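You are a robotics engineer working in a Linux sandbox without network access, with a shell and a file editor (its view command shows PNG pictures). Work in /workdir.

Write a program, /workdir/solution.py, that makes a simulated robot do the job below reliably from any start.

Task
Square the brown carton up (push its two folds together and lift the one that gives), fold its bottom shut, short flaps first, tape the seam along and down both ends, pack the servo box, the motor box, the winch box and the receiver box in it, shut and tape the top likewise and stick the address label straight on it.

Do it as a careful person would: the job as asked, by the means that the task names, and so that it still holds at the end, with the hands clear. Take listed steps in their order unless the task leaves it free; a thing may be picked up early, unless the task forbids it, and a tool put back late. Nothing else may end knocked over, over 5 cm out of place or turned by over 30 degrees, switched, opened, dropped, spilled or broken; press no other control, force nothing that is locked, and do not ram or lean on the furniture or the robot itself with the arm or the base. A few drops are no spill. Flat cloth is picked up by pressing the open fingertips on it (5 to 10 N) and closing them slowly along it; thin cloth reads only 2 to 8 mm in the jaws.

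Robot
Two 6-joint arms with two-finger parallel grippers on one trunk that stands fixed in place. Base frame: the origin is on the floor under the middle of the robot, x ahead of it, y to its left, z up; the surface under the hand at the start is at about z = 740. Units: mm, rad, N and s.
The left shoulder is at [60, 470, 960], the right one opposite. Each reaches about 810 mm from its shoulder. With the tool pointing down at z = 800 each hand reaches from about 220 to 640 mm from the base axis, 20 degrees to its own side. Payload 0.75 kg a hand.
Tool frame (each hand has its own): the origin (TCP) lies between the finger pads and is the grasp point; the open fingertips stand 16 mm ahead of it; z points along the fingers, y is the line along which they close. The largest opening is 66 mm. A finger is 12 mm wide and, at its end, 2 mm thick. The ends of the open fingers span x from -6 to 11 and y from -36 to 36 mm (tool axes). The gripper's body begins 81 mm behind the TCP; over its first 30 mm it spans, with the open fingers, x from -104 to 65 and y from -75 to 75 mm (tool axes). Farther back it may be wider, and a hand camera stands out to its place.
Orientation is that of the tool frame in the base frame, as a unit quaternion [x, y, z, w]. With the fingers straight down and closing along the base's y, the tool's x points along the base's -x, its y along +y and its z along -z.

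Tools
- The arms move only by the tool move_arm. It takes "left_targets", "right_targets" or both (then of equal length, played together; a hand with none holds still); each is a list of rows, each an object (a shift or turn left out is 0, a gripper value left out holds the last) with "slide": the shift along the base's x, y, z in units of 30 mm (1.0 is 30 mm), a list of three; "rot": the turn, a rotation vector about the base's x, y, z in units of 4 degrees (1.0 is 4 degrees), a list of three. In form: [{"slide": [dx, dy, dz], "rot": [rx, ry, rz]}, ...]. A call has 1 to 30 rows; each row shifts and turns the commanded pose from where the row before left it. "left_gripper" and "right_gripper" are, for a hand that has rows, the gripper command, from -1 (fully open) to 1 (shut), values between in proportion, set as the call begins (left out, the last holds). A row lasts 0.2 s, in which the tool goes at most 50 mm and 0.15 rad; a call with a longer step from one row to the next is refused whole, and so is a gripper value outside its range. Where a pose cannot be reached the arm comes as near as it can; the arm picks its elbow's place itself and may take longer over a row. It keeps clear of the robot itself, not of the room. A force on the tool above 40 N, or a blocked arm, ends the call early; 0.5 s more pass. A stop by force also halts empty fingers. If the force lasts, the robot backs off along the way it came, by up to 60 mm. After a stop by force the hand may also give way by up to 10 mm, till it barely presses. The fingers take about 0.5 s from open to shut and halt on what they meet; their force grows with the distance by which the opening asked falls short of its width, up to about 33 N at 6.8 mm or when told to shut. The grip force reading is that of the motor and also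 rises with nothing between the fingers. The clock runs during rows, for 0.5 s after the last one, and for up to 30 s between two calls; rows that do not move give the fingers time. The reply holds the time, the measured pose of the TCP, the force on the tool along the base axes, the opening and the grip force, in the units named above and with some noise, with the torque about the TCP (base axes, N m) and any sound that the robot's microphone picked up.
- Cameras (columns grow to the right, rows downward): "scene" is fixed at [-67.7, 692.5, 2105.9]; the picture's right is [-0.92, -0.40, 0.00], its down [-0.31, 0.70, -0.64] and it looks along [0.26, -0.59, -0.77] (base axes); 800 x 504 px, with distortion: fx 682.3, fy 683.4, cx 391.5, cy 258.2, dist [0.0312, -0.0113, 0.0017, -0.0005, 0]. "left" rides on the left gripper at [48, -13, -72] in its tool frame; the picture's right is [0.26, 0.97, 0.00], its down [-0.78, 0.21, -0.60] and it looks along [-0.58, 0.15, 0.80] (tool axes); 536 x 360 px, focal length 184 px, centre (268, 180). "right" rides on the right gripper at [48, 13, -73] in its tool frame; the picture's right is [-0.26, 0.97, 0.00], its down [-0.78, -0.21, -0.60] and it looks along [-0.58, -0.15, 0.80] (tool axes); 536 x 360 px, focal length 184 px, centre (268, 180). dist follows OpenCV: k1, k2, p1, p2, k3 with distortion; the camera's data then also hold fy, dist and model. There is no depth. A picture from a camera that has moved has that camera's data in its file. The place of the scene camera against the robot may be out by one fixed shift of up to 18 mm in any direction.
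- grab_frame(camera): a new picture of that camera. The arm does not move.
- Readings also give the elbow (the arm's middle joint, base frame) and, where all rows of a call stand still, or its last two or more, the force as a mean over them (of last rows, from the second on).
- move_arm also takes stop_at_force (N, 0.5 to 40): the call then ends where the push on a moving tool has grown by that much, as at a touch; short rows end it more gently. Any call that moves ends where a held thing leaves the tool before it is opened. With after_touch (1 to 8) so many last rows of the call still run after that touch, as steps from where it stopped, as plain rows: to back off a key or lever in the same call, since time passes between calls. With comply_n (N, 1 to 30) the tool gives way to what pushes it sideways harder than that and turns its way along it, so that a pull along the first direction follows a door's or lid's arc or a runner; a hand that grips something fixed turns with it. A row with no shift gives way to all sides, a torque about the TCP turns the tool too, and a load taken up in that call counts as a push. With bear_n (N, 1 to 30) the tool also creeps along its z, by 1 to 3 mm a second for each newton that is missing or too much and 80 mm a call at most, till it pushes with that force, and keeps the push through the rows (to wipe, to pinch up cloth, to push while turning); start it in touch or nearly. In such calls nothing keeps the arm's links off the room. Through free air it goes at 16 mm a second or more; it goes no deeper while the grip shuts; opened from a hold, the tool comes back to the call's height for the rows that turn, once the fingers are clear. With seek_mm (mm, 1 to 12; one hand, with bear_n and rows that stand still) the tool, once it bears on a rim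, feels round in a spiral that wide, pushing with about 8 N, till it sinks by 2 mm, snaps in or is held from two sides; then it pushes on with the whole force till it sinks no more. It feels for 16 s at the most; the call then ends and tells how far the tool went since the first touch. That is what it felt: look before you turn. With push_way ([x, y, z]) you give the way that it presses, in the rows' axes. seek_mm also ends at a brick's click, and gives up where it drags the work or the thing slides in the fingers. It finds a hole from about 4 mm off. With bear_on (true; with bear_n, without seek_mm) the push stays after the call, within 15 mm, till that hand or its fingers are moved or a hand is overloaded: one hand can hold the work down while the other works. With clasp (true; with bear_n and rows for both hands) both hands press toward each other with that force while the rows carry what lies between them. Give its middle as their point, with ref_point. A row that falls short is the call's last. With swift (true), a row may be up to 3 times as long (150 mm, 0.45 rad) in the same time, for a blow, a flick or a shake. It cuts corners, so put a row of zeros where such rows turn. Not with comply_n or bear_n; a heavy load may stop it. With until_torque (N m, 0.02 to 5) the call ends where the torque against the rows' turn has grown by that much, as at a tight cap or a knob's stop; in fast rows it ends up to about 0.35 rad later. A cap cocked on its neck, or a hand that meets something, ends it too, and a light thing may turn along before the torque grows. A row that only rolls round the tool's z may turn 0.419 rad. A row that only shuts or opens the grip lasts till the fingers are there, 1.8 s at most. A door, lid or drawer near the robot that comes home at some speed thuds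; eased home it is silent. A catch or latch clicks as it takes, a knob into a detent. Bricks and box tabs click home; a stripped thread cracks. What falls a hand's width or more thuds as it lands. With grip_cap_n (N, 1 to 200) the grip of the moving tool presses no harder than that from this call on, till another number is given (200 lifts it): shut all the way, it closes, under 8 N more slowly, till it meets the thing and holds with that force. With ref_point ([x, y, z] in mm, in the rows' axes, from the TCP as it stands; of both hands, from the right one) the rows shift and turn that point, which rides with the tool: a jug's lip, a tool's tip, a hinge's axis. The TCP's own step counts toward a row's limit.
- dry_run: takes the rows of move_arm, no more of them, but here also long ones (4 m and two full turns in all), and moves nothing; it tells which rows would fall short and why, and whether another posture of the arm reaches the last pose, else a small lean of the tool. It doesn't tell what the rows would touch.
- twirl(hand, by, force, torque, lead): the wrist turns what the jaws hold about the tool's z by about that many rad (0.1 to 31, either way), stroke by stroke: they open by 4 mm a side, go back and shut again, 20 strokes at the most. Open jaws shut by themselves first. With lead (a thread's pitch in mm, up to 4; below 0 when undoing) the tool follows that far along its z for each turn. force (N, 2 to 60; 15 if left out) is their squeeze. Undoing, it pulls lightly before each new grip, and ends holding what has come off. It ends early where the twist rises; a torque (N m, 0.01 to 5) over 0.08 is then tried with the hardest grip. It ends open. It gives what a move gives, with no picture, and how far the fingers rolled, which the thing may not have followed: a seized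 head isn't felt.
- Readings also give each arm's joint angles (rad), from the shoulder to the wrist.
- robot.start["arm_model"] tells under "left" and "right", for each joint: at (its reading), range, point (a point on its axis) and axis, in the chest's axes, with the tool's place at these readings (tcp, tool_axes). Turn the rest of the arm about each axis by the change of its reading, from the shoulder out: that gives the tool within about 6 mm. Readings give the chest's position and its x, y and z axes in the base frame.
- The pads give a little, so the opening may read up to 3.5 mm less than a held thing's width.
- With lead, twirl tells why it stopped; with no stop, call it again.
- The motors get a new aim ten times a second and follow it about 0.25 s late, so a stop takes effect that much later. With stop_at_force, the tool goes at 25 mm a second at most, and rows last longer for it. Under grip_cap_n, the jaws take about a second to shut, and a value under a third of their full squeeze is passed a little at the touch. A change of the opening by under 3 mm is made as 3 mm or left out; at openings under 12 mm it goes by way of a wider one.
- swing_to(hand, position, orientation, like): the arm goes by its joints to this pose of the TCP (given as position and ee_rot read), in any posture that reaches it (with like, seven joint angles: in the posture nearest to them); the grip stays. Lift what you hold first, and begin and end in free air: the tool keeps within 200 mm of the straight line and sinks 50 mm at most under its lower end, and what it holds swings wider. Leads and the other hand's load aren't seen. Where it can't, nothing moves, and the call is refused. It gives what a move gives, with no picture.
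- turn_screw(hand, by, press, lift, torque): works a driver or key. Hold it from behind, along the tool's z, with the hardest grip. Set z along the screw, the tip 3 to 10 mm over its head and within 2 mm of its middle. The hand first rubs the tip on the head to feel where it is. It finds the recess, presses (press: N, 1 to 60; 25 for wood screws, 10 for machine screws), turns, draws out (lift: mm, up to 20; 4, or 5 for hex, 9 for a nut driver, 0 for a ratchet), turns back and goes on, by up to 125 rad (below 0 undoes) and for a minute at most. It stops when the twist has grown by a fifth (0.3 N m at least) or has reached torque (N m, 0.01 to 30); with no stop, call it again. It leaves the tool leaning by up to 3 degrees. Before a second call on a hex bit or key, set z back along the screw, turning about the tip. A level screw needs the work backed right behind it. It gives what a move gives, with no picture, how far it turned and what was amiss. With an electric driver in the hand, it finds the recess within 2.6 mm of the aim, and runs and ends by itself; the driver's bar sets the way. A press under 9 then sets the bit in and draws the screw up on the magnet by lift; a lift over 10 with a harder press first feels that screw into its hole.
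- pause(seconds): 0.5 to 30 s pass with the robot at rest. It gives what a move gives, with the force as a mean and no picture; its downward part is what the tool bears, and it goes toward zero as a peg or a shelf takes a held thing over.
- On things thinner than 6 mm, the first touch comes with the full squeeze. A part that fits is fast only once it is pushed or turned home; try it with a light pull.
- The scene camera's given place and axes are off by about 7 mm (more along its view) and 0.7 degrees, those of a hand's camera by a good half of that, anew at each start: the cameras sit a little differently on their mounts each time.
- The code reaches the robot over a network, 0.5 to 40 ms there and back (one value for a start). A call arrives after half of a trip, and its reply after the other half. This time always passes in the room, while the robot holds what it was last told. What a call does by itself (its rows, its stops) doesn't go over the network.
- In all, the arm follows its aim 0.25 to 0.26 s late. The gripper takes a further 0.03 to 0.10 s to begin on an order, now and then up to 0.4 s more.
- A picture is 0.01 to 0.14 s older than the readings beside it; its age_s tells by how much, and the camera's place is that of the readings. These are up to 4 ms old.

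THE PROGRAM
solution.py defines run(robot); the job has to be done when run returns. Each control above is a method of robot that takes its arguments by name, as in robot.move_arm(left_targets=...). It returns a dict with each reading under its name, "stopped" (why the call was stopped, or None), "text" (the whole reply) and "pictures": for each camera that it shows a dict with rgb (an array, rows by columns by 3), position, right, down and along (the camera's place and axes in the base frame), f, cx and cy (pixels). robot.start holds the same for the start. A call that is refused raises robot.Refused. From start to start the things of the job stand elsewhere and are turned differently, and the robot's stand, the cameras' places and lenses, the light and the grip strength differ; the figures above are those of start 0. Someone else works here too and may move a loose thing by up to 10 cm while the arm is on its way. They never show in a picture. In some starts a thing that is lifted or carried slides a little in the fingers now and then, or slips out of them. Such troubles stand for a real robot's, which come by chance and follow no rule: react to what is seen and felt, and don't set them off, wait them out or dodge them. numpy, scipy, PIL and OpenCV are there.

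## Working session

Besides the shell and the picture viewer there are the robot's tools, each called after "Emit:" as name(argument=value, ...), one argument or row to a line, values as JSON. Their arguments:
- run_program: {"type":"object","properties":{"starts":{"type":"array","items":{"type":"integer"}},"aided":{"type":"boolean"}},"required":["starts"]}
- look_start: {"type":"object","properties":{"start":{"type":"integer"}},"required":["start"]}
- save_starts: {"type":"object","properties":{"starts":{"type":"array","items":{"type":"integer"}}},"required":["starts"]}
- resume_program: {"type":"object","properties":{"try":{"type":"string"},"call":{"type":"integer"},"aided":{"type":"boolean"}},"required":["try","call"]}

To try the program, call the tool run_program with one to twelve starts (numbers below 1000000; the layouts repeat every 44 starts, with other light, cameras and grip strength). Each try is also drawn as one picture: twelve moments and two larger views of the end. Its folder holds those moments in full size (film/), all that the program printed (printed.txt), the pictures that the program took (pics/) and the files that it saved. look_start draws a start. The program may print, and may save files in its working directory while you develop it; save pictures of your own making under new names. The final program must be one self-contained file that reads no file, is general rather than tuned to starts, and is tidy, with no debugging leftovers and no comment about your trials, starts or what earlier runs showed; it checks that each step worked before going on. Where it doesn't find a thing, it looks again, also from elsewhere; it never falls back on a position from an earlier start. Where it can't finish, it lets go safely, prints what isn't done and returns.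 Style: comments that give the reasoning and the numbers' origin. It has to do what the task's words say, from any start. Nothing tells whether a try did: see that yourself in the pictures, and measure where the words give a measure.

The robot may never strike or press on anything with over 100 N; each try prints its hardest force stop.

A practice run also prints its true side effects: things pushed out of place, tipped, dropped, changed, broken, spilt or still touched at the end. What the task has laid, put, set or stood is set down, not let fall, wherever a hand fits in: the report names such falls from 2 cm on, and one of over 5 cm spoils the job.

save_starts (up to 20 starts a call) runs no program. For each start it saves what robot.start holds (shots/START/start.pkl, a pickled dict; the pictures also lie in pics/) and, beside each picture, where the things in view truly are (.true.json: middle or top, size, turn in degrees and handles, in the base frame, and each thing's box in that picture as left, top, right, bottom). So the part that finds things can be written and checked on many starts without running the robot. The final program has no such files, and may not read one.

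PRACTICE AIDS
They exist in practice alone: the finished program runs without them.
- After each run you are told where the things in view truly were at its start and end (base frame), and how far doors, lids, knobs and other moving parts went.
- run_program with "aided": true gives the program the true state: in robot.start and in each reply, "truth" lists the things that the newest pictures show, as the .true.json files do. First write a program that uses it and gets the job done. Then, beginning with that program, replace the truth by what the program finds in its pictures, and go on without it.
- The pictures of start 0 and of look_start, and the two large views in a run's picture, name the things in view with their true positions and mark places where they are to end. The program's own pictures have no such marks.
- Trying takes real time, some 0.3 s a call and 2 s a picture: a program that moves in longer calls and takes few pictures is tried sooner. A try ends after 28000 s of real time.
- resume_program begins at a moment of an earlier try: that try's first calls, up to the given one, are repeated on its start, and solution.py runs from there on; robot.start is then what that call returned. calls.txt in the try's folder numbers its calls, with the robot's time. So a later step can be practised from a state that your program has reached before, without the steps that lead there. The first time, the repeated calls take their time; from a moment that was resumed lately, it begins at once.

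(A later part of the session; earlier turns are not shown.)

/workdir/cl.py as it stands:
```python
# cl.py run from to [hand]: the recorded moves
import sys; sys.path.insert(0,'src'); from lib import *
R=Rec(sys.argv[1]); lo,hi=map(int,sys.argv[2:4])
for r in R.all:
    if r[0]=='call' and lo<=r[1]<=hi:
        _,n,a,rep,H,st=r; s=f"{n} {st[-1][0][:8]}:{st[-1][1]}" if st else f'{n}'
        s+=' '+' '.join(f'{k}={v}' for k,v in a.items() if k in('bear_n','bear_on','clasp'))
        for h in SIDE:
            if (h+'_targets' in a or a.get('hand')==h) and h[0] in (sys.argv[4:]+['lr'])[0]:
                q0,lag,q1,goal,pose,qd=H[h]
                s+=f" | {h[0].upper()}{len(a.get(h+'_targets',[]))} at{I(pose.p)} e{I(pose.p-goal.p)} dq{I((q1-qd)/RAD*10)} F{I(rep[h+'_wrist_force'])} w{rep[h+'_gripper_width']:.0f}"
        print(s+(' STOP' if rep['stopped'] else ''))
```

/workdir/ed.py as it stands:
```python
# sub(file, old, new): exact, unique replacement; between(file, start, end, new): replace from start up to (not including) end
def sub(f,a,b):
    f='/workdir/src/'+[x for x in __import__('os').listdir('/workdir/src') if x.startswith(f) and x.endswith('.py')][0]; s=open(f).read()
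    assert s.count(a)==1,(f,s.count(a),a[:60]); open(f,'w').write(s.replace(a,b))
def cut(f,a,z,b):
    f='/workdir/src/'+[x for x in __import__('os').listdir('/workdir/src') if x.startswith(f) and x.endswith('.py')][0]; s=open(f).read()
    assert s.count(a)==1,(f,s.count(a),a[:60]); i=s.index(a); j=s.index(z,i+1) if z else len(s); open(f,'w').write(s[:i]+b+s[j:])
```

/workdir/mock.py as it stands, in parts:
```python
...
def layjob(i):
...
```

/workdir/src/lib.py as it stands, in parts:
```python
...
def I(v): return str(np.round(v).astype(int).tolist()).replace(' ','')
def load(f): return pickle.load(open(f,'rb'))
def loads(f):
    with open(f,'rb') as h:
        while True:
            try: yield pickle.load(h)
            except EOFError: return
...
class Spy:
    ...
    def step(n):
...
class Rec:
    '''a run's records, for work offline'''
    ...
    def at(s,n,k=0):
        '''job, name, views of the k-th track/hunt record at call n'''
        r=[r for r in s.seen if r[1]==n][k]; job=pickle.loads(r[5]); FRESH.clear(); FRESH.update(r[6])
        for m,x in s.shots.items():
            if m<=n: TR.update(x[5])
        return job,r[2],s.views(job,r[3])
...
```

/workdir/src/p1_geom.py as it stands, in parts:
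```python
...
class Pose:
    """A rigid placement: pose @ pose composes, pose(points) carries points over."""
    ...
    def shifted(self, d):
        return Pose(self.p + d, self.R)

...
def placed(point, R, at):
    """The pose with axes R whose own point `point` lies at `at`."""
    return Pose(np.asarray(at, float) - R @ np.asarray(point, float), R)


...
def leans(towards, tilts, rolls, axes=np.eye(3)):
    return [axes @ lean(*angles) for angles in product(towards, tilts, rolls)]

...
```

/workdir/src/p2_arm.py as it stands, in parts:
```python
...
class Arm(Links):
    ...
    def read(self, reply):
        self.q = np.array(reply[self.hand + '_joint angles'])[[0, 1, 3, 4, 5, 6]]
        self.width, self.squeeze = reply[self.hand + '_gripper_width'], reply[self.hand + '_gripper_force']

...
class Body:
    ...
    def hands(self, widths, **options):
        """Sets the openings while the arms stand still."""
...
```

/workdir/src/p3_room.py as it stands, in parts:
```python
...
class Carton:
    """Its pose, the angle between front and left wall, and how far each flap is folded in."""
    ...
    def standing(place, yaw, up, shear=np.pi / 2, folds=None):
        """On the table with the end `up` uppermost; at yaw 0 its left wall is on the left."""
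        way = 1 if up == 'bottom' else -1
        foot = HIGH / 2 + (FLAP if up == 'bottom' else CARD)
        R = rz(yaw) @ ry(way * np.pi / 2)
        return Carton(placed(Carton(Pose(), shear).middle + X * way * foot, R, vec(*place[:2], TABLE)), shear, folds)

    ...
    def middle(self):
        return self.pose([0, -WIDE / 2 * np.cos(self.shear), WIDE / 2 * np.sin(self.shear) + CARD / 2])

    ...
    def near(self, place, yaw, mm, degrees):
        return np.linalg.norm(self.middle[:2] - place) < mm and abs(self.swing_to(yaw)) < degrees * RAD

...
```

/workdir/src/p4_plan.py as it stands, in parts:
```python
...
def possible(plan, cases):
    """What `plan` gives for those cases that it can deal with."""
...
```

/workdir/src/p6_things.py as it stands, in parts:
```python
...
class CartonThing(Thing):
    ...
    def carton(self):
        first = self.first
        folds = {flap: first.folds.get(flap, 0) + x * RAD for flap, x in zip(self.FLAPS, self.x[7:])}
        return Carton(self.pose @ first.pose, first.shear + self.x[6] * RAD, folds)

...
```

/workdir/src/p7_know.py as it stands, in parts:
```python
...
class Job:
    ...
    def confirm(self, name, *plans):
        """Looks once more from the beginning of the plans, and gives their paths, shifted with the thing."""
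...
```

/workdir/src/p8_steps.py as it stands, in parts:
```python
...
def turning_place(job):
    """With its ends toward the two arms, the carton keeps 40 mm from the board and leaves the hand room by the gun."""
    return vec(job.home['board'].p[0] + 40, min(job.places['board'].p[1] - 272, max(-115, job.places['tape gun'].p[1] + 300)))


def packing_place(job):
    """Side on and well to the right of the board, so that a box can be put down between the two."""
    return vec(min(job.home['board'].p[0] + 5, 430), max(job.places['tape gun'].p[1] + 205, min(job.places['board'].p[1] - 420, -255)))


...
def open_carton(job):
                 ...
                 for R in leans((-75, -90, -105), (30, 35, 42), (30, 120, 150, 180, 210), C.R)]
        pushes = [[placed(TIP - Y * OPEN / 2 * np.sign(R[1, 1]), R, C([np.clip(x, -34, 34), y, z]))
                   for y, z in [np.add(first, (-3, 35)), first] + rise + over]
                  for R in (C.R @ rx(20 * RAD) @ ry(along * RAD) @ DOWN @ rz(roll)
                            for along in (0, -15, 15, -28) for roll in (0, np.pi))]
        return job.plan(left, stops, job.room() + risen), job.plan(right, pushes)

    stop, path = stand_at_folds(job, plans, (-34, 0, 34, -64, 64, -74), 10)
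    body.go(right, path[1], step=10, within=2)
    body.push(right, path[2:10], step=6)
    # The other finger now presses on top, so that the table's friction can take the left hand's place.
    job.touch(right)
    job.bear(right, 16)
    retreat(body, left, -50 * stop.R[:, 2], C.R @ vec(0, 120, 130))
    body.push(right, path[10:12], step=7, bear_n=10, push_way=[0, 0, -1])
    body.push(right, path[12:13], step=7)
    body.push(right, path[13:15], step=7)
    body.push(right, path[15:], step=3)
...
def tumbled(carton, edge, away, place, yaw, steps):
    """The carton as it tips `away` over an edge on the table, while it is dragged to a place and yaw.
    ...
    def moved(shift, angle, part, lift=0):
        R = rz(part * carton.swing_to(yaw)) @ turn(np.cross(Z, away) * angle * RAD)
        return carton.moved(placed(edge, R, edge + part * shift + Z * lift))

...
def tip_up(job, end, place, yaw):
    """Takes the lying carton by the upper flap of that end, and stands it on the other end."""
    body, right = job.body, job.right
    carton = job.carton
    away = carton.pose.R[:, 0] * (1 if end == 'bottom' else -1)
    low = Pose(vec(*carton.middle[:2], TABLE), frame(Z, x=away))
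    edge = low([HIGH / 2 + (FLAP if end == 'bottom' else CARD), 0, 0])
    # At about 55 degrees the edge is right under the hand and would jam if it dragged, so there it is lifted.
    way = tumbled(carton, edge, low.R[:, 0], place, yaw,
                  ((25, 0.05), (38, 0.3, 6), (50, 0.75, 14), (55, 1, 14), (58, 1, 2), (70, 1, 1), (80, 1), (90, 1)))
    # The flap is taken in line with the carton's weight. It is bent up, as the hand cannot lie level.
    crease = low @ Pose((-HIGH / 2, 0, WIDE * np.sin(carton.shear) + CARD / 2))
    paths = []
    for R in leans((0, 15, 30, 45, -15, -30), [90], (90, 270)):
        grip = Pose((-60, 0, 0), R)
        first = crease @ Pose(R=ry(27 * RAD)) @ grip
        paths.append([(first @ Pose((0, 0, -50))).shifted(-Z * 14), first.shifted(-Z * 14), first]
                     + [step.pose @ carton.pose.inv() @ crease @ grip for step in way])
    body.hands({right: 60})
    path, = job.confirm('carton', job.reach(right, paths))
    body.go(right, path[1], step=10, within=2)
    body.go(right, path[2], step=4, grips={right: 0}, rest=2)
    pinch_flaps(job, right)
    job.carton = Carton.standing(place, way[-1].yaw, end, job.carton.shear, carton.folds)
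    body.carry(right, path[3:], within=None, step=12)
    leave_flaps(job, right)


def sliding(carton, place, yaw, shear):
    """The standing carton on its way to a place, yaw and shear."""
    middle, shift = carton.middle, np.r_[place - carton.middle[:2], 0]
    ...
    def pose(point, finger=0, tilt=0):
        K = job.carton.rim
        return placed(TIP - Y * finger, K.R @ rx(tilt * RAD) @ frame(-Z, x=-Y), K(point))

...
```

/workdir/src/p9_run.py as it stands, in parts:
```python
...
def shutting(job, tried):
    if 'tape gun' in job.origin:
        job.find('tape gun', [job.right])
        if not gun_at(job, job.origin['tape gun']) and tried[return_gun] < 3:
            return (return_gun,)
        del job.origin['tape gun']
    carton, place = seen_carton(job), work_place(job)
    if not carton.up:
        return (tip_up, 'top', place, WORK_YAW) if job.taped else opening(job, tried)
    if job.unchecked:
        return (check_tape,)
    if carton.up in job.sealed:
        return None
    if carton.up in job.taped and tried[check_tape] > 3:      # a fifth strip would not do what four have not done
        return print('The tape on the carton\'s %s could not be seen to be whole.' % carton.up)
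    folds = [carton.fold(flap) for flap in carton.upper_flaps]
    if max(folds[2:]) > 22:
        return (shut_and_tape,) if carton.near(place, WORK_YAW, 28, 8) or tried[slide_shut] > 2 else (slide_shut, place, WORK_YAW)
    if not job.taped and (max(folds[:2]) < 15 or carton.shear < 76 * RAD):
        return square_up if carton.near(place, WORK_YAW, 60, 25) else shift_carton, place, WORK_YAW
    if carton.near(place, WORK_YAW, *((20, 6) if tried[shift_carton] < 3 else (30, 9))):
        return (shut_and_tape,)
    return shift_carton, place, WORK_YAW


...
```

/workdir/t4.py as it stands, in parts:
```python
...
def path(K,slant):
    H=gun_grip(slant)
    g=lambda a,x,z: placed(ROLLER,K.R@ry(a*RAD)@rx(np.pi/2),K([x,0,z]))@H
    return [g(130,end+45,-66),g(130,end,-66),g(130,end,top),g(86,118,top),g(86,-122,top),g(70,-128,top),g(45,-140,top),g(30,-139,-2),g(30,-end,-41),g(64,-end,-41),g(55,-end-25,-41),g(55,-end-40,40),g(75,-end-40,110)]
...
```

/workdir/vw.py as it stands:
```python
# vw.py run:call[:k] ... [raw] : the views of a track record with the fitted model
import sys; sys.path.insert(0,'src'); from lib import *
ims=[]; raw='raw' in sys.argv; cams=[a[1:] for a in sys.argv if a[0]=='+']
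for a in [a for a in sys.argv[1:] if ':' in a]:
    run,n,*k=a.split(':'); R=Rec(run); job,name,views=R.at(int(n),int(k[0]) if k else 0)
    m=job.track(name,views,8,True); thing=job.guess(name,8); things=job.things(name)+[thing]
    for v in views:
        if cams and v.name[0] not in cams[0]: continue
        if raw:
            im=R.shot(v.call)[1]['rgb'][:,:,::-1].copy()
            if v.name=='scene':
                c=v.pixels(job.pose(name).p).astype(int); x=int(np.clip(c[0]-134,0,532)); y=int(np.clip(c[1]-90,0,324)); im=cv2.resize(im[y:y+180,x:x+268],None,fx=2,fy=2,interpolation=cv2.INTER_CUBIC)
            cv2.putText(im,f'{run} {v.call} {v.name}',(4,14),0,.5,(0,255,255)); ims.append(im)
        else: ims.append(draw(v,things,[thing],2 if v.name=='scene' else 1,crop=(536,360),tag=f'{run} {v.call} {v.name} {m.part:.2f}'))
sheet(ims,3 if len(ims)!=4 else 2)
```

View /workdir/v/a.png

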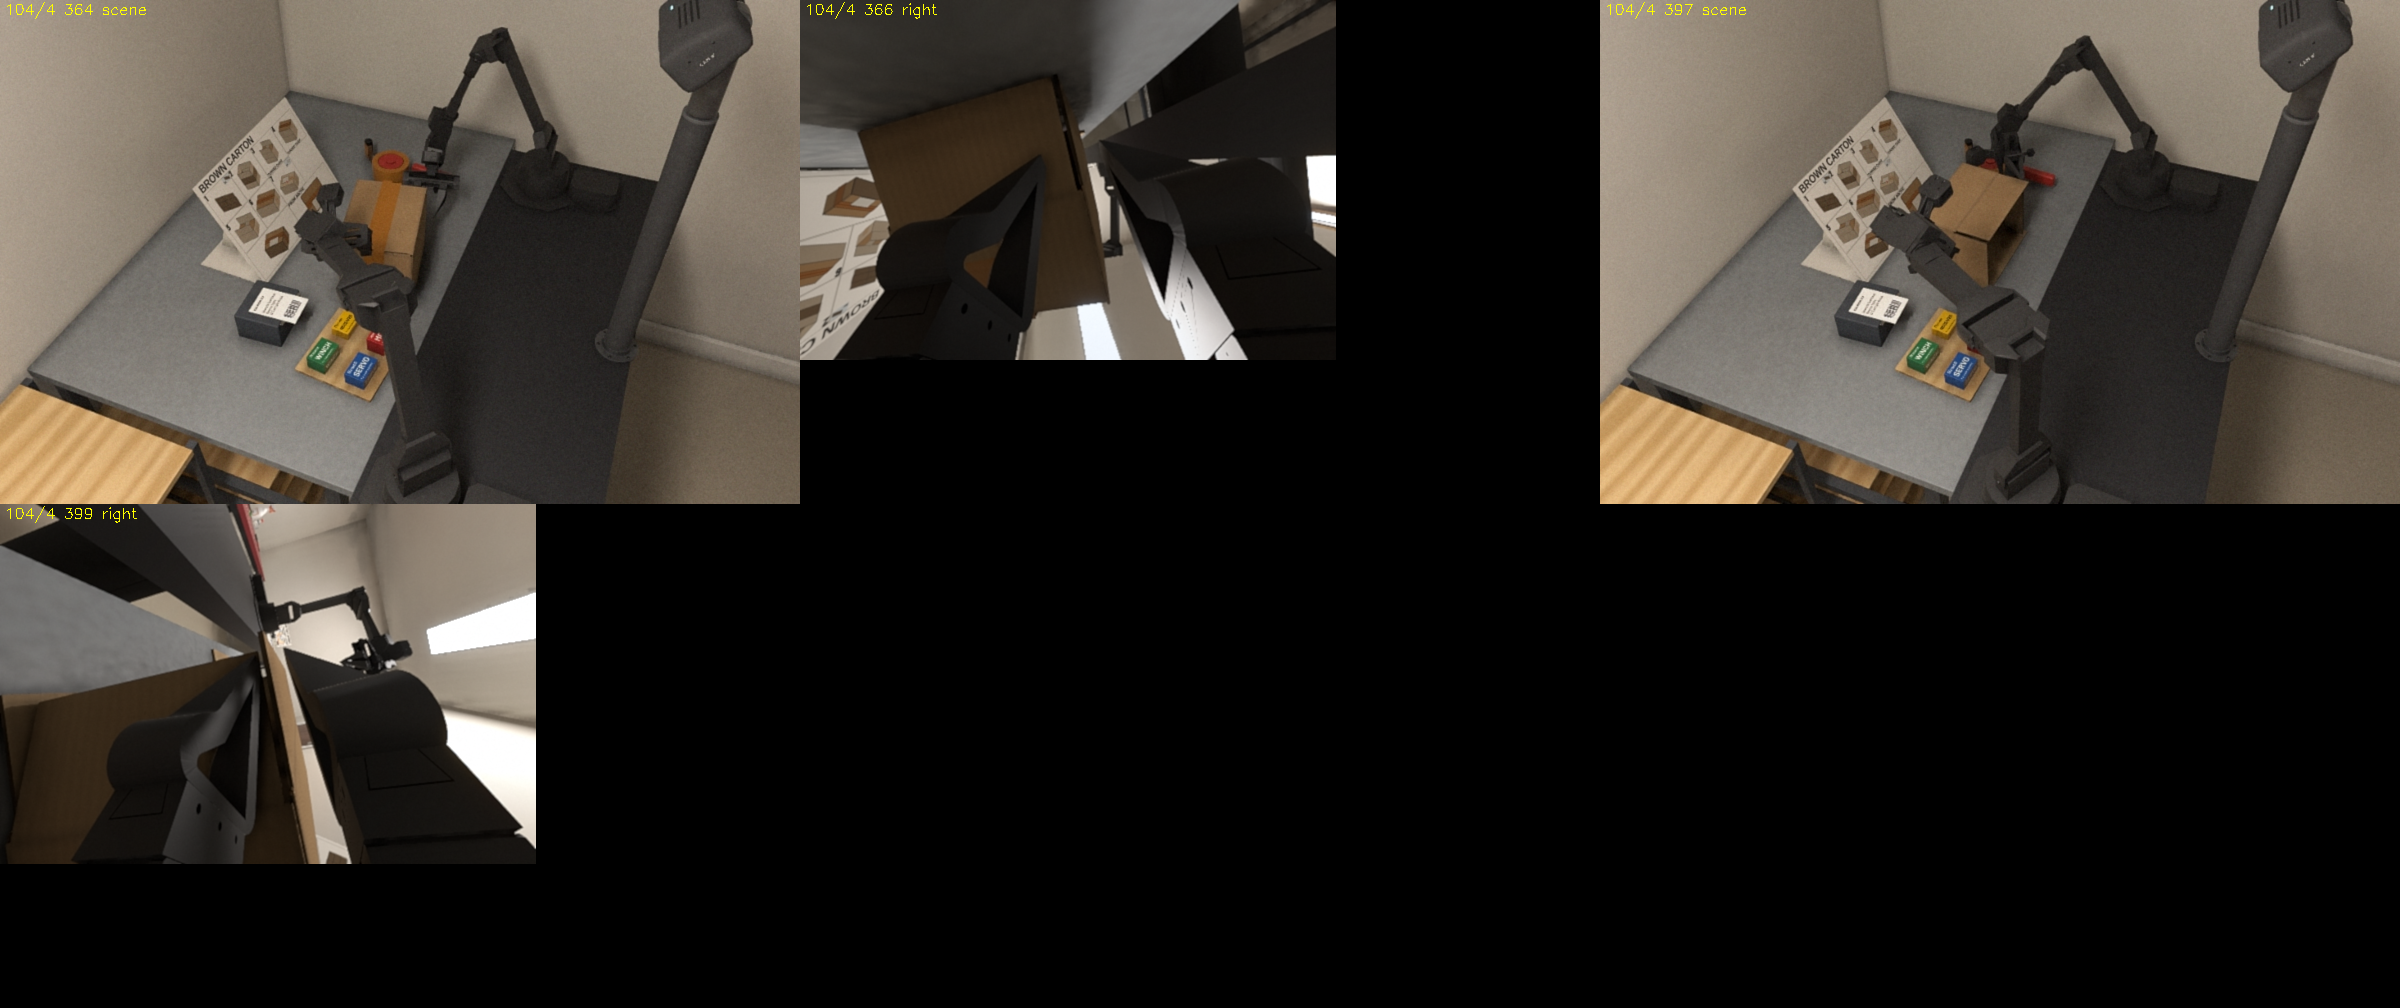

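```bash
cd /workdir; python - <<'E'
import sys,glob; sys.path.insert(0,'src')
from lib import *
for d in sorted(glob.glob('runs/09[5-9]_*')+glob.glob('runs/10[0-4]_*')):
    run=d[5:]
    try: r=Rec(run)
    except Exception as e: continue
    calls=[x for x in r.all if x[0]=='call']
    cks=[x for x in r.all if x[0]=='ck']
    for i,ck in enumerate(cks):
        if ck[2]!='lay_down': continue
        end=cks[i+1][1] if i+1<len(cks) else 1e9
        cs_=[c for c in calls if ck[1]<c[1]<=end]
        pin=[k for k,c in enumerate(cs_) if c[5] and c[5][-1][0]=='pinch_flaps']
        if not pin: continue
        k=pin[0]; n=cs_[k][1]; T={}
        for m,x in r.shots.items():
            if m<=n: T.update(x[5])
        job=pickle.loads(ck[3]); K=job.carton.rim
        j=k-1
        while cs_[j-1][5][-1]==cs_[k-1][5][-1]: j-=1
        c=cs_[j]; a=c[4]['right']
        after=[c for c in cs_[k+1:] if 'right_targets' in c[2] and len(c[2]['right_targets'])>15]
        s=''
        if after: b=after[0][4]['right']; s=f" end e{I(b[4].p-b[3].p)} F{I(after[0][3]['right_wrist_force'])}"
        print(run,n,[T.get(f'brown carton {w} top flap',{}).get('now') for w in('front','back','right','left')],'x',round(job.carton.middle[0]),'e',I(K.R.T@(a[4].p-a[3].p)),'F',I(K.R.T@c[3]['right_wrist_force']),'n',k-j,'w',cs_[k][3]['right_gripper_width'],s)
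E
```

```text
096_start11 791 [0.2, -1.4, 0.0, 0.1] x 466 e [5,0,-4] F [6,-10,4] n 3 w 2.3  end e[1,2,1] F[-11,-1,6]
096_start17 636 [0.7, 0.1, -0.0, 0.0] x 468 e [4,0,-3] F [7,4,0] n 3 w 2.3  end e[4,2,8] F[-4,2,13]
097_start0 604 [0.7, 0.7, 0.1, 1.1] x 374 e [-1,-1,-4] F [7,4,1] n 2 w 2.2  end e[2,2,7] F[-3,1,18]
097_start11 383 [0.5, 1.4, 0.1, 1.0] x 485 e [7,0,-4] F [6,-9,4] n 3 w 2.3  end e[-2,1,2] F[-10,-1,5]
097_start14 549 [0.6, 0.7, 0.0, 0.0] x 427 e [3,0,-2] F [6,-8,4] n 2 w 2.5  end e[2,0,3] F[-6,-1,9]
097_start3 342 [0.1, -1.0, 0.0, 0.0] x 379 e [2,-1,-2] F [7,-6,3] n 2 w 2.6  end e[8,1,9] F[-2,1,14]
100_start14 481 [0.3, -0.3, -0.0, 0.0] x 412 e [3,2,-3] F [6,-7,4] n 2 w 2.5  end e[6,0,5] F[-6,0,10]
100_start17 521 [0.7, 1.3, 0.0, 0.0] x 467 e [5,2,-3] F [5,2,1] n 2 w 2.3  end e[4,1,5] F[-5,1,10]
103_start16 362 [1.2, 0.6, -0.0, 0.0] x 369 e [5,1,-1] F [6,-7,5] n 2 w 2.3  end e[5,2,8] F[-4,1,12]
103_start19 387 [0.8, 1.4, 0.0, 0.0] x 475 e [6,2,-2] F [7,2,2] n 3 w 2.5  end e[2,2,2] F[-9,0,4]
103_start2 368 [0.9, 1.0, 0.0, 0.0] x 421 e [4,0,-2] F [6,2,3] n 2 w 2.5  end e[0,-1,3] F[-7,0,8]
103_start6 514 [-0.3, -1.2, -0.0, 0.9] x 467 e [5,2,-2] F [6,-4,4] n 2 w 2.4  end e[3,0,6] F[-7,-1,9]
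104_start1 378 [0.5, 0.5, 0.0, 0.0] x 376 e [5,0,-3] F [7,2,3] n 2 w 2.2  end e[3,3,7] F[-2,2,15]
104_start4 379 [1.0, 1.0, -0.0, 0.0] x 367 e [3,0,-3] F [6,-7,6] n 2 w 2.4  end e[4,1,8] F[-4,1,17]
104_start5 384 [0.8, 0.9, -0.0, -0.0] x 376 e [3,1,-1] F [7,4,1] n 2 w 2.3  end e[-2,1,2] F[-8,1,8]
104_start7 861 [0.5, -1.3, 0.3, 0.0] x 461 e [22,7,-4] F [24,-1,4] n 2 w 0.0  end e[0,-1,-4] F[7,-1,2]
104_start7 883 [-0.8, 2.1, 1.4, 0.0] x 472 e [19,7,-4] F [24,-8,6] n 2 w 0.0  end e[0,-1,0] F[3,0,-3]
104_start7 931 [-1.0, 2.1, 1.4, 1.1] x 484 e [6,0,-4] F [7,1,2] n 3 w 2.6  end e[4,1,8] F[-3,2,15]
```

```bash
cd /workdir; cat > t33.py <<'E'
import sys,glob; sys.path.insert(0,'src')
from lib import *
class Stop(Exception): pass
r=Rec('104/7'); ck=[x for x in r.all if x[0]=='ck' and x[1]==954 and x[2]=='tip_up'][0]
for dx in (30,15,0,-15,-30,-60,-100):
  out=[]
  for dy,dyaw in ((0,0),(0,8),(0,-8),(-50,0),(50,0)):
    job=pickle.loads(ck[3]); job.body.hands=lambda *a,**k:None; job.right.width=60
    m=job.carton.middle; job.carton=job.carton.moved(placed(m,rz(dyaw*RAD),m+(dx,dy,0)))
    def enter(p): out.append(f'{round(p.room)}/{round(min(map(p.arm.slack,p.path)))}'); raise Stop
    job.enter=enter
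    try: tip_up(job,'top',packing_place(job),PACKING_YAW)
    except Stop: pass
    except Trouble: out.append('--')
  print(round(m[0]+dx),out,flush=True)
print(job.home['board'].p,packing_place(job))
E
python t33.py; python lay.py 2>&1 | head -30
```

```text
518 ['15/32', '15/32', '15/52', '15/32', '15/96']
503 ['15/32', '15/32', '15/55', '15/32', '--']
488 ['--', '15/32', '15/57', '15/32', '--']
473 ['--', '15/32', '15/60', '15/32', '15/96']
458 ['--', '15/32', '15/62', '15/32', '15/96']
428 ['--', '15/32', '15/67', '--', '15/96']
388 ['15/96', '--', '15/74', '--', '15/96']
[427.8 106.5 744.5] [ 430.  -313.5]
Traceback (most recent call last):
  File "/workdir/lay.py", line 22, in <module>
    job,T=layjob(i); C=job.carton.pose; B=job.board
          ~~~~~~^^^
  File "/workdir/lay.py", line 9, in layjob
    T=truth(i); lab=T['address label']['centre']; job=mockjob(lab[0]-124,lab[1]-230)
                                                      ^^^^^^^
NameError: name 'mockjob' is not defined
```

```bash
cd /workdir; cat mock.py mk.sh; sed -n 45,138p src/p3_room.py
```

```text
# kinematic dry run of the whole job: perfect tracking, no physics, no pictures
import sys,json,os; sys.path.insert(0,'/workdir/src'); import lib; from lib import *
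class Mock:
    class Refused(Exception): pass
    def __init__(s):
        s.q={h:PARKED[h].copy() for h in SIDE}; s.L={h:Links(h) for h in SIDE}; FRICTION[:]=0; WEIGHTS[:]=0; s.w={'left':66.,'right':66.}; s.t=0; s.n=0; s.start=s.reply()
    def reply(s):
        r={'time_s':s.t,'stopped':None,'text':''}
        for h in SIDE: r[h+'_joint angles']=np.insert(s.q[h],2,0); r[h+'_gripper_width']=s.w[h]
        return r
    def swing_to(s,hand,like,**k):
        s.n+=1; s.t+=1.5; s.q[hand]=np.delete(like,2); return s.reply()
    def move_arm(s,**k):
        s.n+=1
        for h,L in s.L.items():
            P=L.forward(s.q[h]); bad=0
            for row in k.get(h+'_targets') or []:
                P=Pose(P.p+30*np.array(row.get('slide',[0,0,0])),turn(4*RAD*np.array(row.get('rot',[0,0,0]),float))@P.R); s.q[h]=L.follow(P,s.q[h])
                if (joint_room(s.q[h])<0 or L.slack(P)<0) and not bad: bad=1; log('  MOCK: out of reach',h,P.p,s.q[h].round(2))
            if h+'_gripper' in k:
                w=(1-k[h+'_gripper'])*33; st=[f.name for f in traceback.extract_stack()]
                s.w[h]=2.2 if 'pinch_flaps' in st or ('tip_up' in st or 'draw_square' in st) and w==0 else 21 if 'take_gun' in st and w==0 else w+6 if 'carry_box' in st else w
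        d=apart(*[a.balls(s.q[a.hand]) for a in s.job.body.arms])
        if d<12: log('  MOCK: arms',round(d),'apart at',s.n)
        s.t+=.5+.2*max(len(k.get(h+'_targets') or []) for h in SIDE)
        return s.reply()
def truth(i):
    T={}
    for c in ['scene','left','right']:
        for t in json.load(open(f'/workdir/shots/{i}/pics/000_{c}.true.json'))['things']: T[t['name']]=t
    return T
def layjob(i):
    rng=np.random.default_rng(i); job=Job(Mock()); job.body.robot.job=job; T=truth(i) if i<20 else {}
    cx,cy=np.subtract(T['address label']['centre'][:2],(124,230)) if T else (rng.uniform(395,506),rng.uniform(-234,-32))
    u=lambda a,b=None:np.r_[rng.uniform(-a,a,2),0]; yaw=lambda a:rz(rng.uniform(-a,a)*RAD)
    B=Pose(vec(cx-61,cy+245,744.5)+u(8),yaw(4)); P={'board':B,'feeder':Pose((cx+124,cy+230,815),yaw(3)),'tape gun':Pose(vec(cx+40,cy-415,769)+u(40)*(1.5,.3,0),rz(10*RAD)@yaw(16))}
    for n,(x,y) in zip(GOODS,((-47,50),(-47,-50),(47,50),(47,-50))): P[n]=B@Pose((x,y,4.5+SIZES[n][2]/2),yaw(6))
    for n in P:
        if TNAME.get(n,n) in T: P[n]=tpose(T[TNAME.get(n,n)])
    C=tpose(T['brown carton'],740) if 'brown carton' in T else Pose(vec(cx,cy,740)+u(30),yaw(9))
    job.carton=job.last_seen=Carton(C,3*RAD); job.places=P; job.home=dict(P); job.set_walls(); job.eyes=Eyes(job.body); return job
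Job.find=lambda *a:None; Job.see=lambda *a:None; Job.track=lambda *a:Match(99,1,1,99); Job.glance=lambda *a:[]; Eyes.shoot=lambda *a:(0,0,0); Eyes.view=lambda *a:None
def play(i,first=0,last=99):
    job=layjob(i); t0=time.time()
    try:
        for what,nxt in STAGES[first:last]: pursue(job,nxt)
        free_hands(job); log(i,'DONE',job.body.robot.n,'calls',round(job.body.robot.t),'s; cpu',round(time.time()-t0))
    except Trouble as e: log(i,'FAILED',what,e)
if __name__=='__main__':
    tr=Job.track; instrument(); Job.track=tr; Eyes.view=lambda *a:None; lib.frozen=lambda j:0
    import lib as _l; _l.tape_shows=lambda j,v:np.ones(1,bool)*(j.body.robot.n%2>-1)
    lo,hi=map(int,os.environ.get('ST','0,99').split(','))
    for i in sys.argv[1:]: play(int(i),lo,hi)
# mk.sh first,last starts... : the mock on two cores, only what is odd
st=$1; shift; f(){ ST=$st python mock.py "$@" 2>&1 | awk '/^[0-9]+ t[0-9]+ /{step=$3; next} /^ *[0-9]+ (track|hunt)|^Once|^The label|room 0 .*q5 -|room [5-9] .*slack ([2-9][0-9]|1[0-9][0-9]|[2-9][0-9][0-9])|arms 1[01] apart/{next} {gsub(/  +/," "); sub(/!![0-9]+ [a-z_]+:/,"!!"); l=(/DONE|FAILED/ ? $0 : "   " step ":" $0); if(l!=p) print l; p=l}'; }
h=$(($#/2)); f "${@:1:h}" > /tmp/a & f "${@:h+1}" > /tmp/b; wait; cat /tmp/a /tmp/b | cut -c1-130

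    def __init__(self, pose, shear=np.pi / 2, folds=None):
        self.pose, self.shear, self.folds = pose, shear, dict(folds or {})

    @staticmethod
    def standing(place, yaw, up, shear=np.pi / 2, folds=None):
        """On the table with the end `up` uppermost; at yaw 0 its left wall is on the left."""
        way = 1 if up == 'bottom' else -1
        foot = HIGH / 2 + (FLAP if up == 'bottom' else CARD)
        R = rz(yaw) @ ry(way * np.pi / 2)
        return Carton(placed(Carton(Pose(), shear).middle + X * way * foot, R, vec(*place[:2], TABLE)), shear, folds)

    @property
    def middle(self):
        return self.pose([0, -WIDE / 2 * np.cos(self.shear), WIDE / 2 * np.sin(self.shear) + CARD / 2])

    @property
    def yaw(self):
        return np.arctan2(-self.pose.R[0, 1], self.pose.R[1, 1])

    @property
    def up(self):
        """The end that is uppermost, or None while it lies."""
        return None if abs(self.pose.R[2, 0]) < 0.7 else 'top' if self.pose.R[2, 0] > 0 else 'bottom'

    def swing_to(self, yaw):
        """The least turn to a yaw; the carton looks the same from the front and from behind."""
        return (yaw - self.yaw + np.pi / 2) % np.pi - np.pi / 2

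    def near(self, place, yaw, mm, degrees):
        return np.linalg.norm(self.middle[:2] - place) < mm and abs(self.swing_to(yaw)) < degrees * RAD

    def moved(self, motion):
        return Carton(motion @ self.pose, self.shear, self.folds)

    def sheared(self, shear):
        """Lying, it keeps its lower wall; standing, its middle."""
        other = Carton(self.pose, shear, self.folds)
        return other.moved(Pose(self.middle - other.middle)) if self.up else other

    @property
    def rim(self):
        """The middle of a standing carton's upper rim; x runs along the seam, away from the left arm."""
        along = self.pose.R[:, 1] * np.sign(self.pose.R[:, 1] @ vec(0.6, -0.8, 0))
        return Pose(self.middle + Z * HIGH / 2, frame(Z, x=along))

    def folded(self, folds):
        return Carton(self.pose, self.shear, {**self.folds, **folds})

    def plates(self):
        """Walls and flaps as name: (pose, length, height).

        A plate's y runs along its crease from the pose's origin, x away from it, z into the carton.
        """
        up = vec(0, -np.cos(self.shear), np.sin(self.shear)) * WIDE
        corners = [vec(0, -LONG / 2, CARD / 2), vec(0, LONG / 2, CARD / 2)]
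        corners += [corners[1] + up, corners[0] + up]
        plates = {}
        for k, wall in enumerate(WALLS):
            a, b = corners[k], corners[(k + 1) % 4]
            length, short = (WIDE, True) if k % 2 else (LONG, False)
            along = (b - a) / length
            middle = self.pose @ Pose((a + b) / 2, np.column_stack([X, along, vec(0, -along[2], along[1])]))
            plates[wall] = middle @ Pose((-HIGH / 2, 0, 0)), length, HIGH
            for end, R in (('top', np.eye(3)), ('bottom', rz(np.pi))):
                crease = Pose(R[:, 0] * (HIGH / 2 - CARD * short), R @ ry(-self.folds.get((wall, end), 0.0)))
                plates[wall, end] = middle @ crease, length - 5, FLAP
        return plates

    def plate(self, name):
        return self.plates()[name][0]

    @property
    def upper_flaps(self):
        """In the order of folding: the short ones on the left and right, then the long ones at the rim's +y and -y."""
        inward, R = {wall: self.plate(wall).R[:, 2] for wall in WALLS}, self.rim.R
        return [(max(WALLS, key=lambda wall: inward[wall] @ way), self.up) for way in (R[:, 0], -R[:, 0], -R[:, 1], R[:, 1])]

    @property
    def loose_flaps(self):
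        """The upper flaps that no other one lies on."""
        flaps = self.upper_flaps if self.up else []
        return flaps[2:] if any(self.fold(flap) > 28 for flap in flaps[2:]) else flaps

    def fold(self, flap):
        """In degrees."""
        return self.folds.get(flap, 0) / RAD

    def blocks(self, without=(), only=None):
        return [span(pose, (0, -length / 2, -CARD / 2), (height, length / 2, CARD / 2))
                for name, (pose, length, height) in self.plates().items() if name not in without and only in (None, name)]

    def encloses(self, point):
        return bool(self.up) and np.all(np.abs(self.rim.local(point)[:2]) < (LONG / 2, WIDE / 2))
```

```bash
cd /workdir; cat > /tmp/e.py <<'E'
from ed import *
cut('p8','''    # At about 55 degrees the edge is right under''','''    body.go(right, path[1], step=10, within=2)
    body.go(right, path[2], step=4, grips={right: 0}, rest=2)''','''    # The flap is taken in line with the carton's weight. It is bent up, as the hand cannot lie level.
    crease = low @ Pose((-HIGH / 2, 0, WIDE * np.sin(carton.shear) + CARD / 2))

    def plans(yaw):
        # At about 55 degrees the edge is right under the hand and would jam if it dragged, so there it is lifted.
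        way = tumbled(carton, edge, low.R[:, 0], place, yaw,
                      ((25, 0.05), (38, 0.3, 6), (50, 0.75, 14), (55, 1, 14), (58, 1, 2), (70, 1, 1), (80, 1), (90, 1)))
        paths = []
        for R in leans((0, 15, 30, 45, -15, -30), [90], (90, 270)):
            grip = Pose((-60, 0, 0), R)
            first = crease @ Pose(R=ry(27 * RAD)) @ grip
            paths.append([(first @ Pose((0, 0, -50))).shifted(-Z * 14), first.shifted(-Z * 14), first]
                         + [step.pose @ carton.pose.inv() @ crease @ grip for step in way])
        return job.plan(right, paths), way[-1].yaw

    body.hands({right: 60})
    # Where the wrist cannot follow all of the turn, the rest is made up later.
    plan, yaw = max(possible(plans, yaw + vec(0, -8, 8, -25, 25) * RAD), key=lambda found: min(found[0].room, 3))
    path, = job.confirm('carton', job.enter(plan))
''')
sub('p8',"job.carton = Carton.standing(place, way[-1].yaw, end, job.carton.shear, carton.folds)","job.carton = Carton.standing(place, yaw, end, job.carton.shear, carton.folds)")
sub('p8',"""    return vec(job.home['board'].p[0] + 40, min(job.places['board'].p[1] - 272""","""    return vec(min(job.home['board'].p[0] + 40, 455), min(job.places['board'].p[1] - 272""")
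sub('p9',"carton.near(place, WORK_YAW, 28, 8) or tried[slide_shut] > 2","carton.near(place, WORK_YAW, 22, 7) or tried[slide_shut] > 1")
E
python /tmp/e.py; python t33.py
python - <<'E'
s=open('/workdir/mock.py').read()
s=s.replace("r[h+'_gripper_width']=s.w[h]","r[h+'_gripper_width']=s.w[h]; r[h+'_gripper_force']=33")
s=s.replace("def play(i,","""RNG=np.random.default_rng(0)
def jiggle(job,name,*a):
    if name=='carton' and traceback.extract_stack()[-2].name=='seen_carton' and getattr(job,'jig',None)!=job.body.robot.n:
        m=job.carton.middle; job.carton=job.carton.moved(placed(m,rz(RNG.normal()*3*RAD),m+np.r_[RNG.normal(size=2)*7,0])); job.jig=job.body.robot.n
if os.environ.get('FUZZ'): Job.find=jiggle
def play(i,""")
s=s.replace("    job=layjob(i); t0","    global RNG; RNG=np.random.default_rng(i); job=layjob(i); t0")
open('/workdir/mock.py','w').write(s)
E
python lg.py 104/5 735 775 -a | cut -c1-170; python cl.py 104/5 750 762 | cut -c1-160; grep -n "goods board" -o runs/10*/log.txt | head -1; for i in $(seq 0 19); do python - <<E
import json
T={}
for c in ['scene','left','right']:
    for t in json.load(open(f'/workdir/shots/$i/pics/000_{c}.true.json'))['things']: T[t['name']]=t
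print($i,[(n[:5],[round(v) for v in T[n]['centre'][:2]],round(T[n]['yaw'])) for n in ('brown carton','goods board','address label','red tape gun') if n in T])
E
done
```

```text
518 ['15/32', '15/32', '15/52', '15/32', '15/96']
503 ['15/32', '15/32', '15/55', '15/32', '15/91']
488 ['7/60', '15/32', '15/57', '15/32', '15/91']
473 ['7/60', '15/32', '15/60', '15/32', '15/96']
458 ['7/60', '15/32', '15/62', '15/32', '15/96']
428 ['15/91', '15/32', '15/67', '7/60', '15/96']
388 ['15/96', '7/60', '15/74', '7/60', '15/96']
[427.8 106.5 744.5] [ 430.  -313.5]
##### 104_start5
 735 r 94/90%/1.6 t[360,-209,794] y53 W90 ft90 lt90 bt90 rt90 | err[0,-3,2] y1 W0
 738 slr 269/87%/1.2 t[360,-208,794] y53 W90 ft90 lt90 bt90 rt90 | err[0,-2,2] y1 W0
== 738 stage 9
 741 slr 269/87%/1.2 t[360,-208,794] y53 W90 ft90 lt90 bt90 rt90 | err[0,-2,2] y1 W0
 744 feeder slr 183/86%/2.0 [527,38,815] y1 | err[5,2,0] y1
744 take_label
 752 feeder slr 226/84%/2.1 [529,37,815] y0 | err[8,1,0] y0
>>758 stopped in row 12 (left hand): the force on the tool passed its limit at 40 N (the readings are L[-12,11,4] R[0,0,0]
 761 slr 241/85%/1.5 t[360,-209,794] y53 W90 ft90 lt90 bt90 rt90 | err[0,-3,2] y1 W0
761 stick_label
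 770 slr 215/87%/1.5 t[360,-208,794] y53 W90 ft90 lt90 bt90 rt90 | err[0,-3,2] y1 W0
 773 rs 191/91%/1.5 t[361,-208,794] y53 W90 ft90 lt90 bt90 rt90 | err[1,-2,2] y1 W1
 773 loose rs 110/96%/2.3 [358,-155,952] y-34 held[-13,0,2] | err[-35,21,37] y1
753 take_lab:897  | L8 at[474,47,818] e[0,0,-3] dq[0,2,-1,1,3,-2] F[-7,6,5] w22
754 take_lab:897  | L1 at[475,48,818] e[0,1,-3] dq[-1,2,-1,-4,3,1] F[7,-7,-8] w22
755 take_lab:897  | L1 at[474,48,818] e[0,1,-2] dq[-1,2,1,-3,-3,0] F[7,-6,-9] w22
756 take_lab:897  | L1 at[475,48,821] e[0,1,0] dq[0,0,1,6,-3,-1] F[0,2,-7] w22
757 take_lab:898  | L7 at[475,47,821] e[-2,0,-9] dq[1,9,-2,-3,3,-1] F[3,-4,-9] w6
758 take_lab:900  | L22 at[432,61,822] e[55,15,-78] dq[-80,136,-78,-102,-6,53] F[-12,11,4] w6 STOP
762 hover:909  | L15 at[379,-154,963] e[9,-3,15] dq[-5,2,-21,6,0,6] F[-8,13,2] w0
0 [('brown', [350, -270], -95), ('goods', [339, -6], -92), ('addre', [529, -4], -90)]
1 [('brown', [395, -148], -90), ('goods', [331, 104], -96), ('addre', [519, 82], -90)]
2 [('brown', [435, -172], -88), ('goods', [390, 113], -85), ('addre', [576, 95], -86)]
3 [('brown', [362, -75], -97), ('goods', [335, 198], -85), ('addre', [520, 198], -91)]
4 [('brown', [363, -127], -89), ('goods', [334, 156], -95), ('addre', [523, 144], -87)]
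5 [('brown', [395, -198], -90), ('goods', [340, 57], -90), ('addre', [519, 32], -90)]
6 [('brown', [437, -89], -86), ('goods', [427, 214], -94), ('addre', [619, 182], -90)]
7 [('brown', [442, -161], -93), ('goods', [431, 106], -91), ('addre', [630, 86], -91)]
8 [('brown', [459, -171], -95), ('goods', [426, 116], -87), ('addre', [619, 82], -90)]
9 [('goods', [390, 107], -90), ('addre', [569, 82], -90)]
10 [('brown', [374, -205], -96), ('goods', [339, 61], -93), ('addre', [528, 45], -97)]
11 [('brown', [462, -116], -85), ('goods', [433, 166], -87), ('addre', [630, 165], -97)]
12 [('brown', [417, -164], -89), ('goods', [383, 110], -87), ('addre', [569, 82], -90)]
13 [('brown', [481, -128], -86), ('goods', [437, 153], -81), ('addre', [619, 132], -90)]
14 [('brown', [419, -85], -81), ('goods', [373, 211], -90), ('addre', [572, 185], -91)]
15 [('brown', [408, -183], -98), ('goods', [374, 108], -88), ('addre', [574, 102], -85)]
16 [('brown', [395, -48], -90), ('goods', [329, 197], -94), ('addre', [519, 182], -90)]
17 [('brown', [465, -215], -79), ('goods', [434, 59], -93), ('addre', [619, 32], -90)]
18 [('brown', [495, -148], -90), ('addre', [619, 82], -90), ('red t', [515, -553], 10)]
19 [('brown', [448, -236], -89), ('addre', [619, 32], -90), ('red t', [529, -590], 10)]
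```

```bash
cd /workdir; python vw.py 104/5:752; grep -h "track feeder" runs/09[7-9]*/log.txt runs/10[0-4]*/log.txt | cut -c1-100; grep -n "feeder" src/p6_things.py
```

```text
  842 track feeder slr 217/85%/2.0 [629,162,815] y-8 | err[2,-1,0] y-1
  849 track feeder slr 269/86%/2.5 [631,161,815] y-7 | err[5,-2,0] y0
  1201 track feeder sr 167/89%/2.5 [572,182,815] y-1 | err[-2,0,0] y-0
  1206 track feeder slr 268/78%/1.7 [572,182,815] y-1 | err[-2,0,0] y-0
  929 track feeder slr 236/86%/2.0 [521,197,815] y-1 | err[-1,-1,0] y-0
  936 track feeder slr 266/80%/1.9 [521,196,815] y-1 | err[-1,-2,0] y-0
  1021 track feeder slr 283/86%/1.9 [574,182,815] y-1 | err[1,0,0] y-0
  1026 track feeder slr 300/80%/1.7 [576,181,815] y-1 | err[2,-1,0] y-0
  967 track feeder slr 164/79%/2.1 [628,35,815] y0 | err[8,1,0] y0
  974 track feeder slr 276/93%/1.9 [629,33,815] y0 | err[9,0,0] y0
  790 track feeder sl 169/83%/2.0 [613,28,815] y-1 | err[-1,-1,0] y-1
  800 track feeder sl 204/98%/2.7 [624,28,815] y0 | err[10,-2,0] y0
  805 track feeder sl 166/82%/2.4 [618,28,815] y-1 | err[4,-2,0] y-1
  913 track feeder sl 200/80%/2.0 [571,95,815] y4 | err[0,-1,0] y0
  920 track feeder sl 246/81%/2.5 [571,94,815] y4 | err[0,-2,0] y0
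  987 track feeder s 94/89%/3.3 [622,186,815] y0 | err[-3,1,0] y0
  993 track feeder sl 195/88%/2.1 [622,187,815] y0 | err[-3,2,0] y0
  744 track feeder slr 183/86%/2.0 [527,38,815] y1 | err[5,2,0] y1
  752 track feeder slr 226/84%/2.1 [529,37,815] y0 | err[8,1,0] y0
24:# The feeder, in the frame of the label that lies on it.
25:SHAPES['feeder'] = SHAPES['label'] + [cuboid((-33, -60, -75), (85, 60, -1), 'dark')]
188:    add('feeder', vec(board[0] + 185, board[1] - 20, TABLE + 75), patch(80, 120, 10), range(-30, 31, 10))
```

View /workdir/v/a.png

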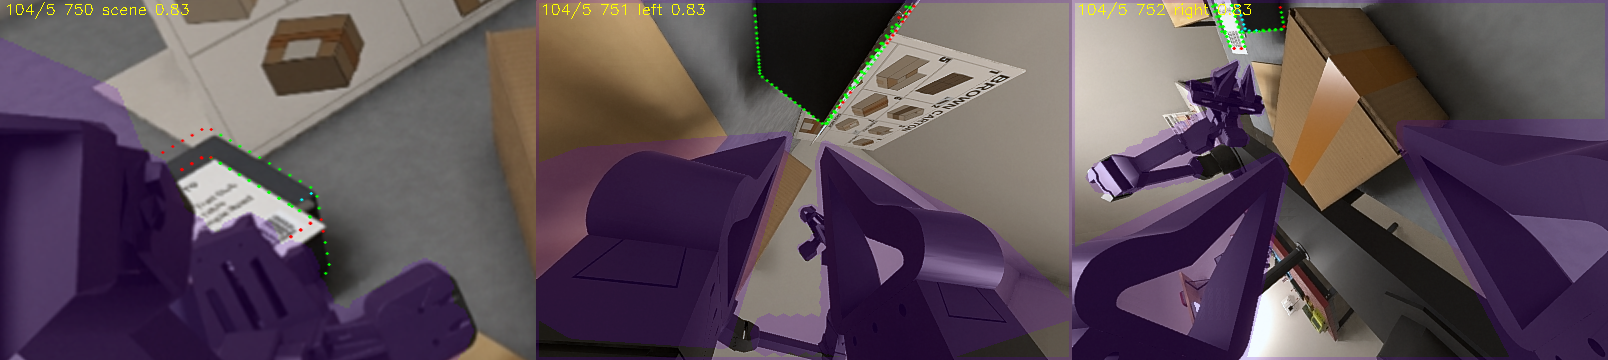

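```bash
cd /workdir; sed -n 1,60p src/p6_things.py; cat > t34.py <<'E'
import sys,glob; sys.path.insert(0,'src')
from lib import *
out=[]
for run in ('104/5','100/17','103/19','104/1','103/2'):
    r=Rec(run); job,_,_=r.at(r.seen[3][1]); T={}
    for n,x in r.shots.items():
        t=x[5].get('label feeder')
        if t and x[2]!='scene' and 'address label' in x[5]:
            b=t.get('box'); pic=x[3]; d=np.array(t['centre'])-pic['position']
            out.append((np.linalg.norm(d),run,n,x[2],I(d),t,x[5]['address label']))
out.sort(key=lambda o:o[0])
print(out[0][5:]); 
for o in out[:40]: print(round(o[0]),*o[1:5],end='; ')
E
python t34.py
```

```text
# ---------------------------------------------------------------- the things' shapes

def drum(middle, radius, low, high, paint):
    ring = [(middle[0] + radius * np.cos(a), middle[1] + radius * np.sin(a)) for a in np.arange(20) * np.pi / 10]
    return Solid([(x, y, z) for x, y in ring for z in (low, high)], paint)


def centred(size, paint):
    return cuboid(-np.array(size) / 2, np.array(size) / 2, paint)


def finger(side, width):
    """The front 46 mm of a finger, a wedge with a knife edge, as its pictures show it."""
    corners = [(x, 0, 16) for x in (-2.4, 8)] + [(x, y, -30) for x in (-18, 16.7) for y in (4.2, 21.9)]
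    return (np.array(corners) + Y * width / 2) * (1, side, 1)


# Sizes as measured on pictures. The goods, in the order of the task, lie with their long side along y.
GOODS = {'servo box': 'blue', 'motor box': 'red', 'winch box': 'green', 'receiver box': 'yellow'}
SIZES = {'servo box': (48, 66, 32), 'motor box': (44, 68, 40), 'winch box': (46, 64, 36), 'receiver box': (44, 60, 24),
         'board': (190, 200, 9), 'label': (114, 76, 0.5)}
SHAPES = {name: [centred(SIZES[name], paint)] for name, paint in {**GOODS, 'board': 'wood', 'label': 'white'}.items()}
# The feeder, in the frame of the label that lies on it.
SHAPES['feeder'] = SHAPES['label'] + [cuboid((-33, -60, -75), (85, 60, -1), 'dark')]
# Held by one end, the label bends 13 degrees down after its first third.
SHAPES['loose label'] = [cuboid((0, -38, 0), (38, 38, 0.5), 'white'),
                         Solid(Pose((38, 0, 0), ry(13 * RAD))(list(product((0, 76), (-38, 38), (0, 0.5)))), 'white')]
# The tape gun lying on its side: origin in its middle, x toward the roller, z up.
SHAPES['tape gun'] = [drum((38.5, 8.2), 55, -24, 23.6, 'orange'), drum((38.5, 8.2), 36.5, -24.5, 24.1, 'red'),
                      cuboid((-154, -28.8, -14), (-22, -8.6, 14), 'red')]
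ON_TABLE = vec(1, 1, 0, 0, 0, 0.5)      # a spread for what can only slide and turn


class HeldThing(Thing):
    """Between the jaws a thing can slide along them and swivel, but hardly move across."""

    def __init__(self, solids, tool, guess, spread):
        super().__init__(solids, guess, spread * vec(1, 0.15, 1, 0.2, 1.5, 0.3))
        self.tool = tool

    @property
    def pose(self):
        return self.tool @ nudge(self.x) @ self.guess


class CartonThing(Thing):
    """The carton with its shear and its flaps' angles as further unknowns."""

    FLAPS = list(product(WALLS, ('top', 'bottom')))
    PLATES = [cuboid((0, -length / 2, -CARD / 2), (height, length / 2, CARD / 2), 'card')
              for _, length, height in Carton(Pose()).plates().values()]

    def __init__(self, carton, spread=(0,) * 6, shear=0, flaps=None):
        super().__init__(self.PLATES, Pose(carton.middle), [*spread, shear] + [(flaps or {}).get(f, 0) for f in self.FLAPS])
        self.first = Carton(self.guess.inv() @ carton.pose, carton.shear, carton.folds)

    @property
    def carton(self):
        first = self.first
({'name': 'label feeder', 'centre': [503.0, 44.0, 777.0], 'size': [120.0, 118.0, 75.0], 'yaw': -93.0, 'tilt': 0, 'foot_top_z': [740.0, 815.0]}, {'name': 'address label', 'centre': [474.0, 46.0, 831.0], 'size': [76.0, 114.0, 0.0], 'yaw': -92.0, 'tilt': 27, 'foot_top_z': [815.0, 848.0]})
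147 104/5 760 left [92,-104,-49]; 171 104/5 751 left [133,-101,-40]; 186 100/17 973 left [148,-100,-50]; 189 104/5 496 right [171,7,-81]; 192 103/19 800 left [169,-79,-47]; 193 104/5 528 right [149,-21,-122]; 199 100/17 727 left [168,-61,-87]; 201 104/1 77 left [166,84,-77]; 205 103/2 920 left [188,-63,-54]; 211 103/19 805 left [188,30,-90]; 221 104/5 769 left [98,94,-174]; 225 103/19 569 right [187,94,-80]; 232 103/19 512 left [154,-160,-66]; 243 104/5 47 left [190,112,-102]; 247 100/17 668 left [165,-161,-89]; 249 104/1 48 left [190,130,-96]; 249 103/2 558 left [178,-151,-88]; 253 103/2 615 left [221,-87,-86]; 263 100/17 979 left [206,-99,-129]; 266 103/2 95 left [168,-43,-201]; 266 104/5 118 left [159,-67,-203]; 267 103/2 102 left [168,-43,-203]; 267 104/5 130 left [159,-67,-204]; 272 103/2 48 left [209,139,-102]; 272 103/2 411 left [236,-51,-126]; 274 104/1 96 left [177,-68,-198]; 275 104/1 102 left [177,-68,-199]; 276 103/2 494 left [230,58,-141]; 276 104/5 469 right [245,-20,-126]; 277 104/1 121 left [177,-68,-201]; 277 100/17 986 left [186,88,-185]; 277 103/2 430 left [242,-52,-126]; 277 104/1 132 left [178,-68,-202]; 279 103/2 523 right [258,68,-80]; 281 103/19 755 left [220,42,-169]; 282 100/17 612 left [255,-75,-93]; 282 103/2 584 right [259,70,-86]; 283 103/2 880 left [211,69,-175]; 283 104/5 804 left [157,-73,-224]; 284 103/19 766 left [220,42,-174]; 
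```

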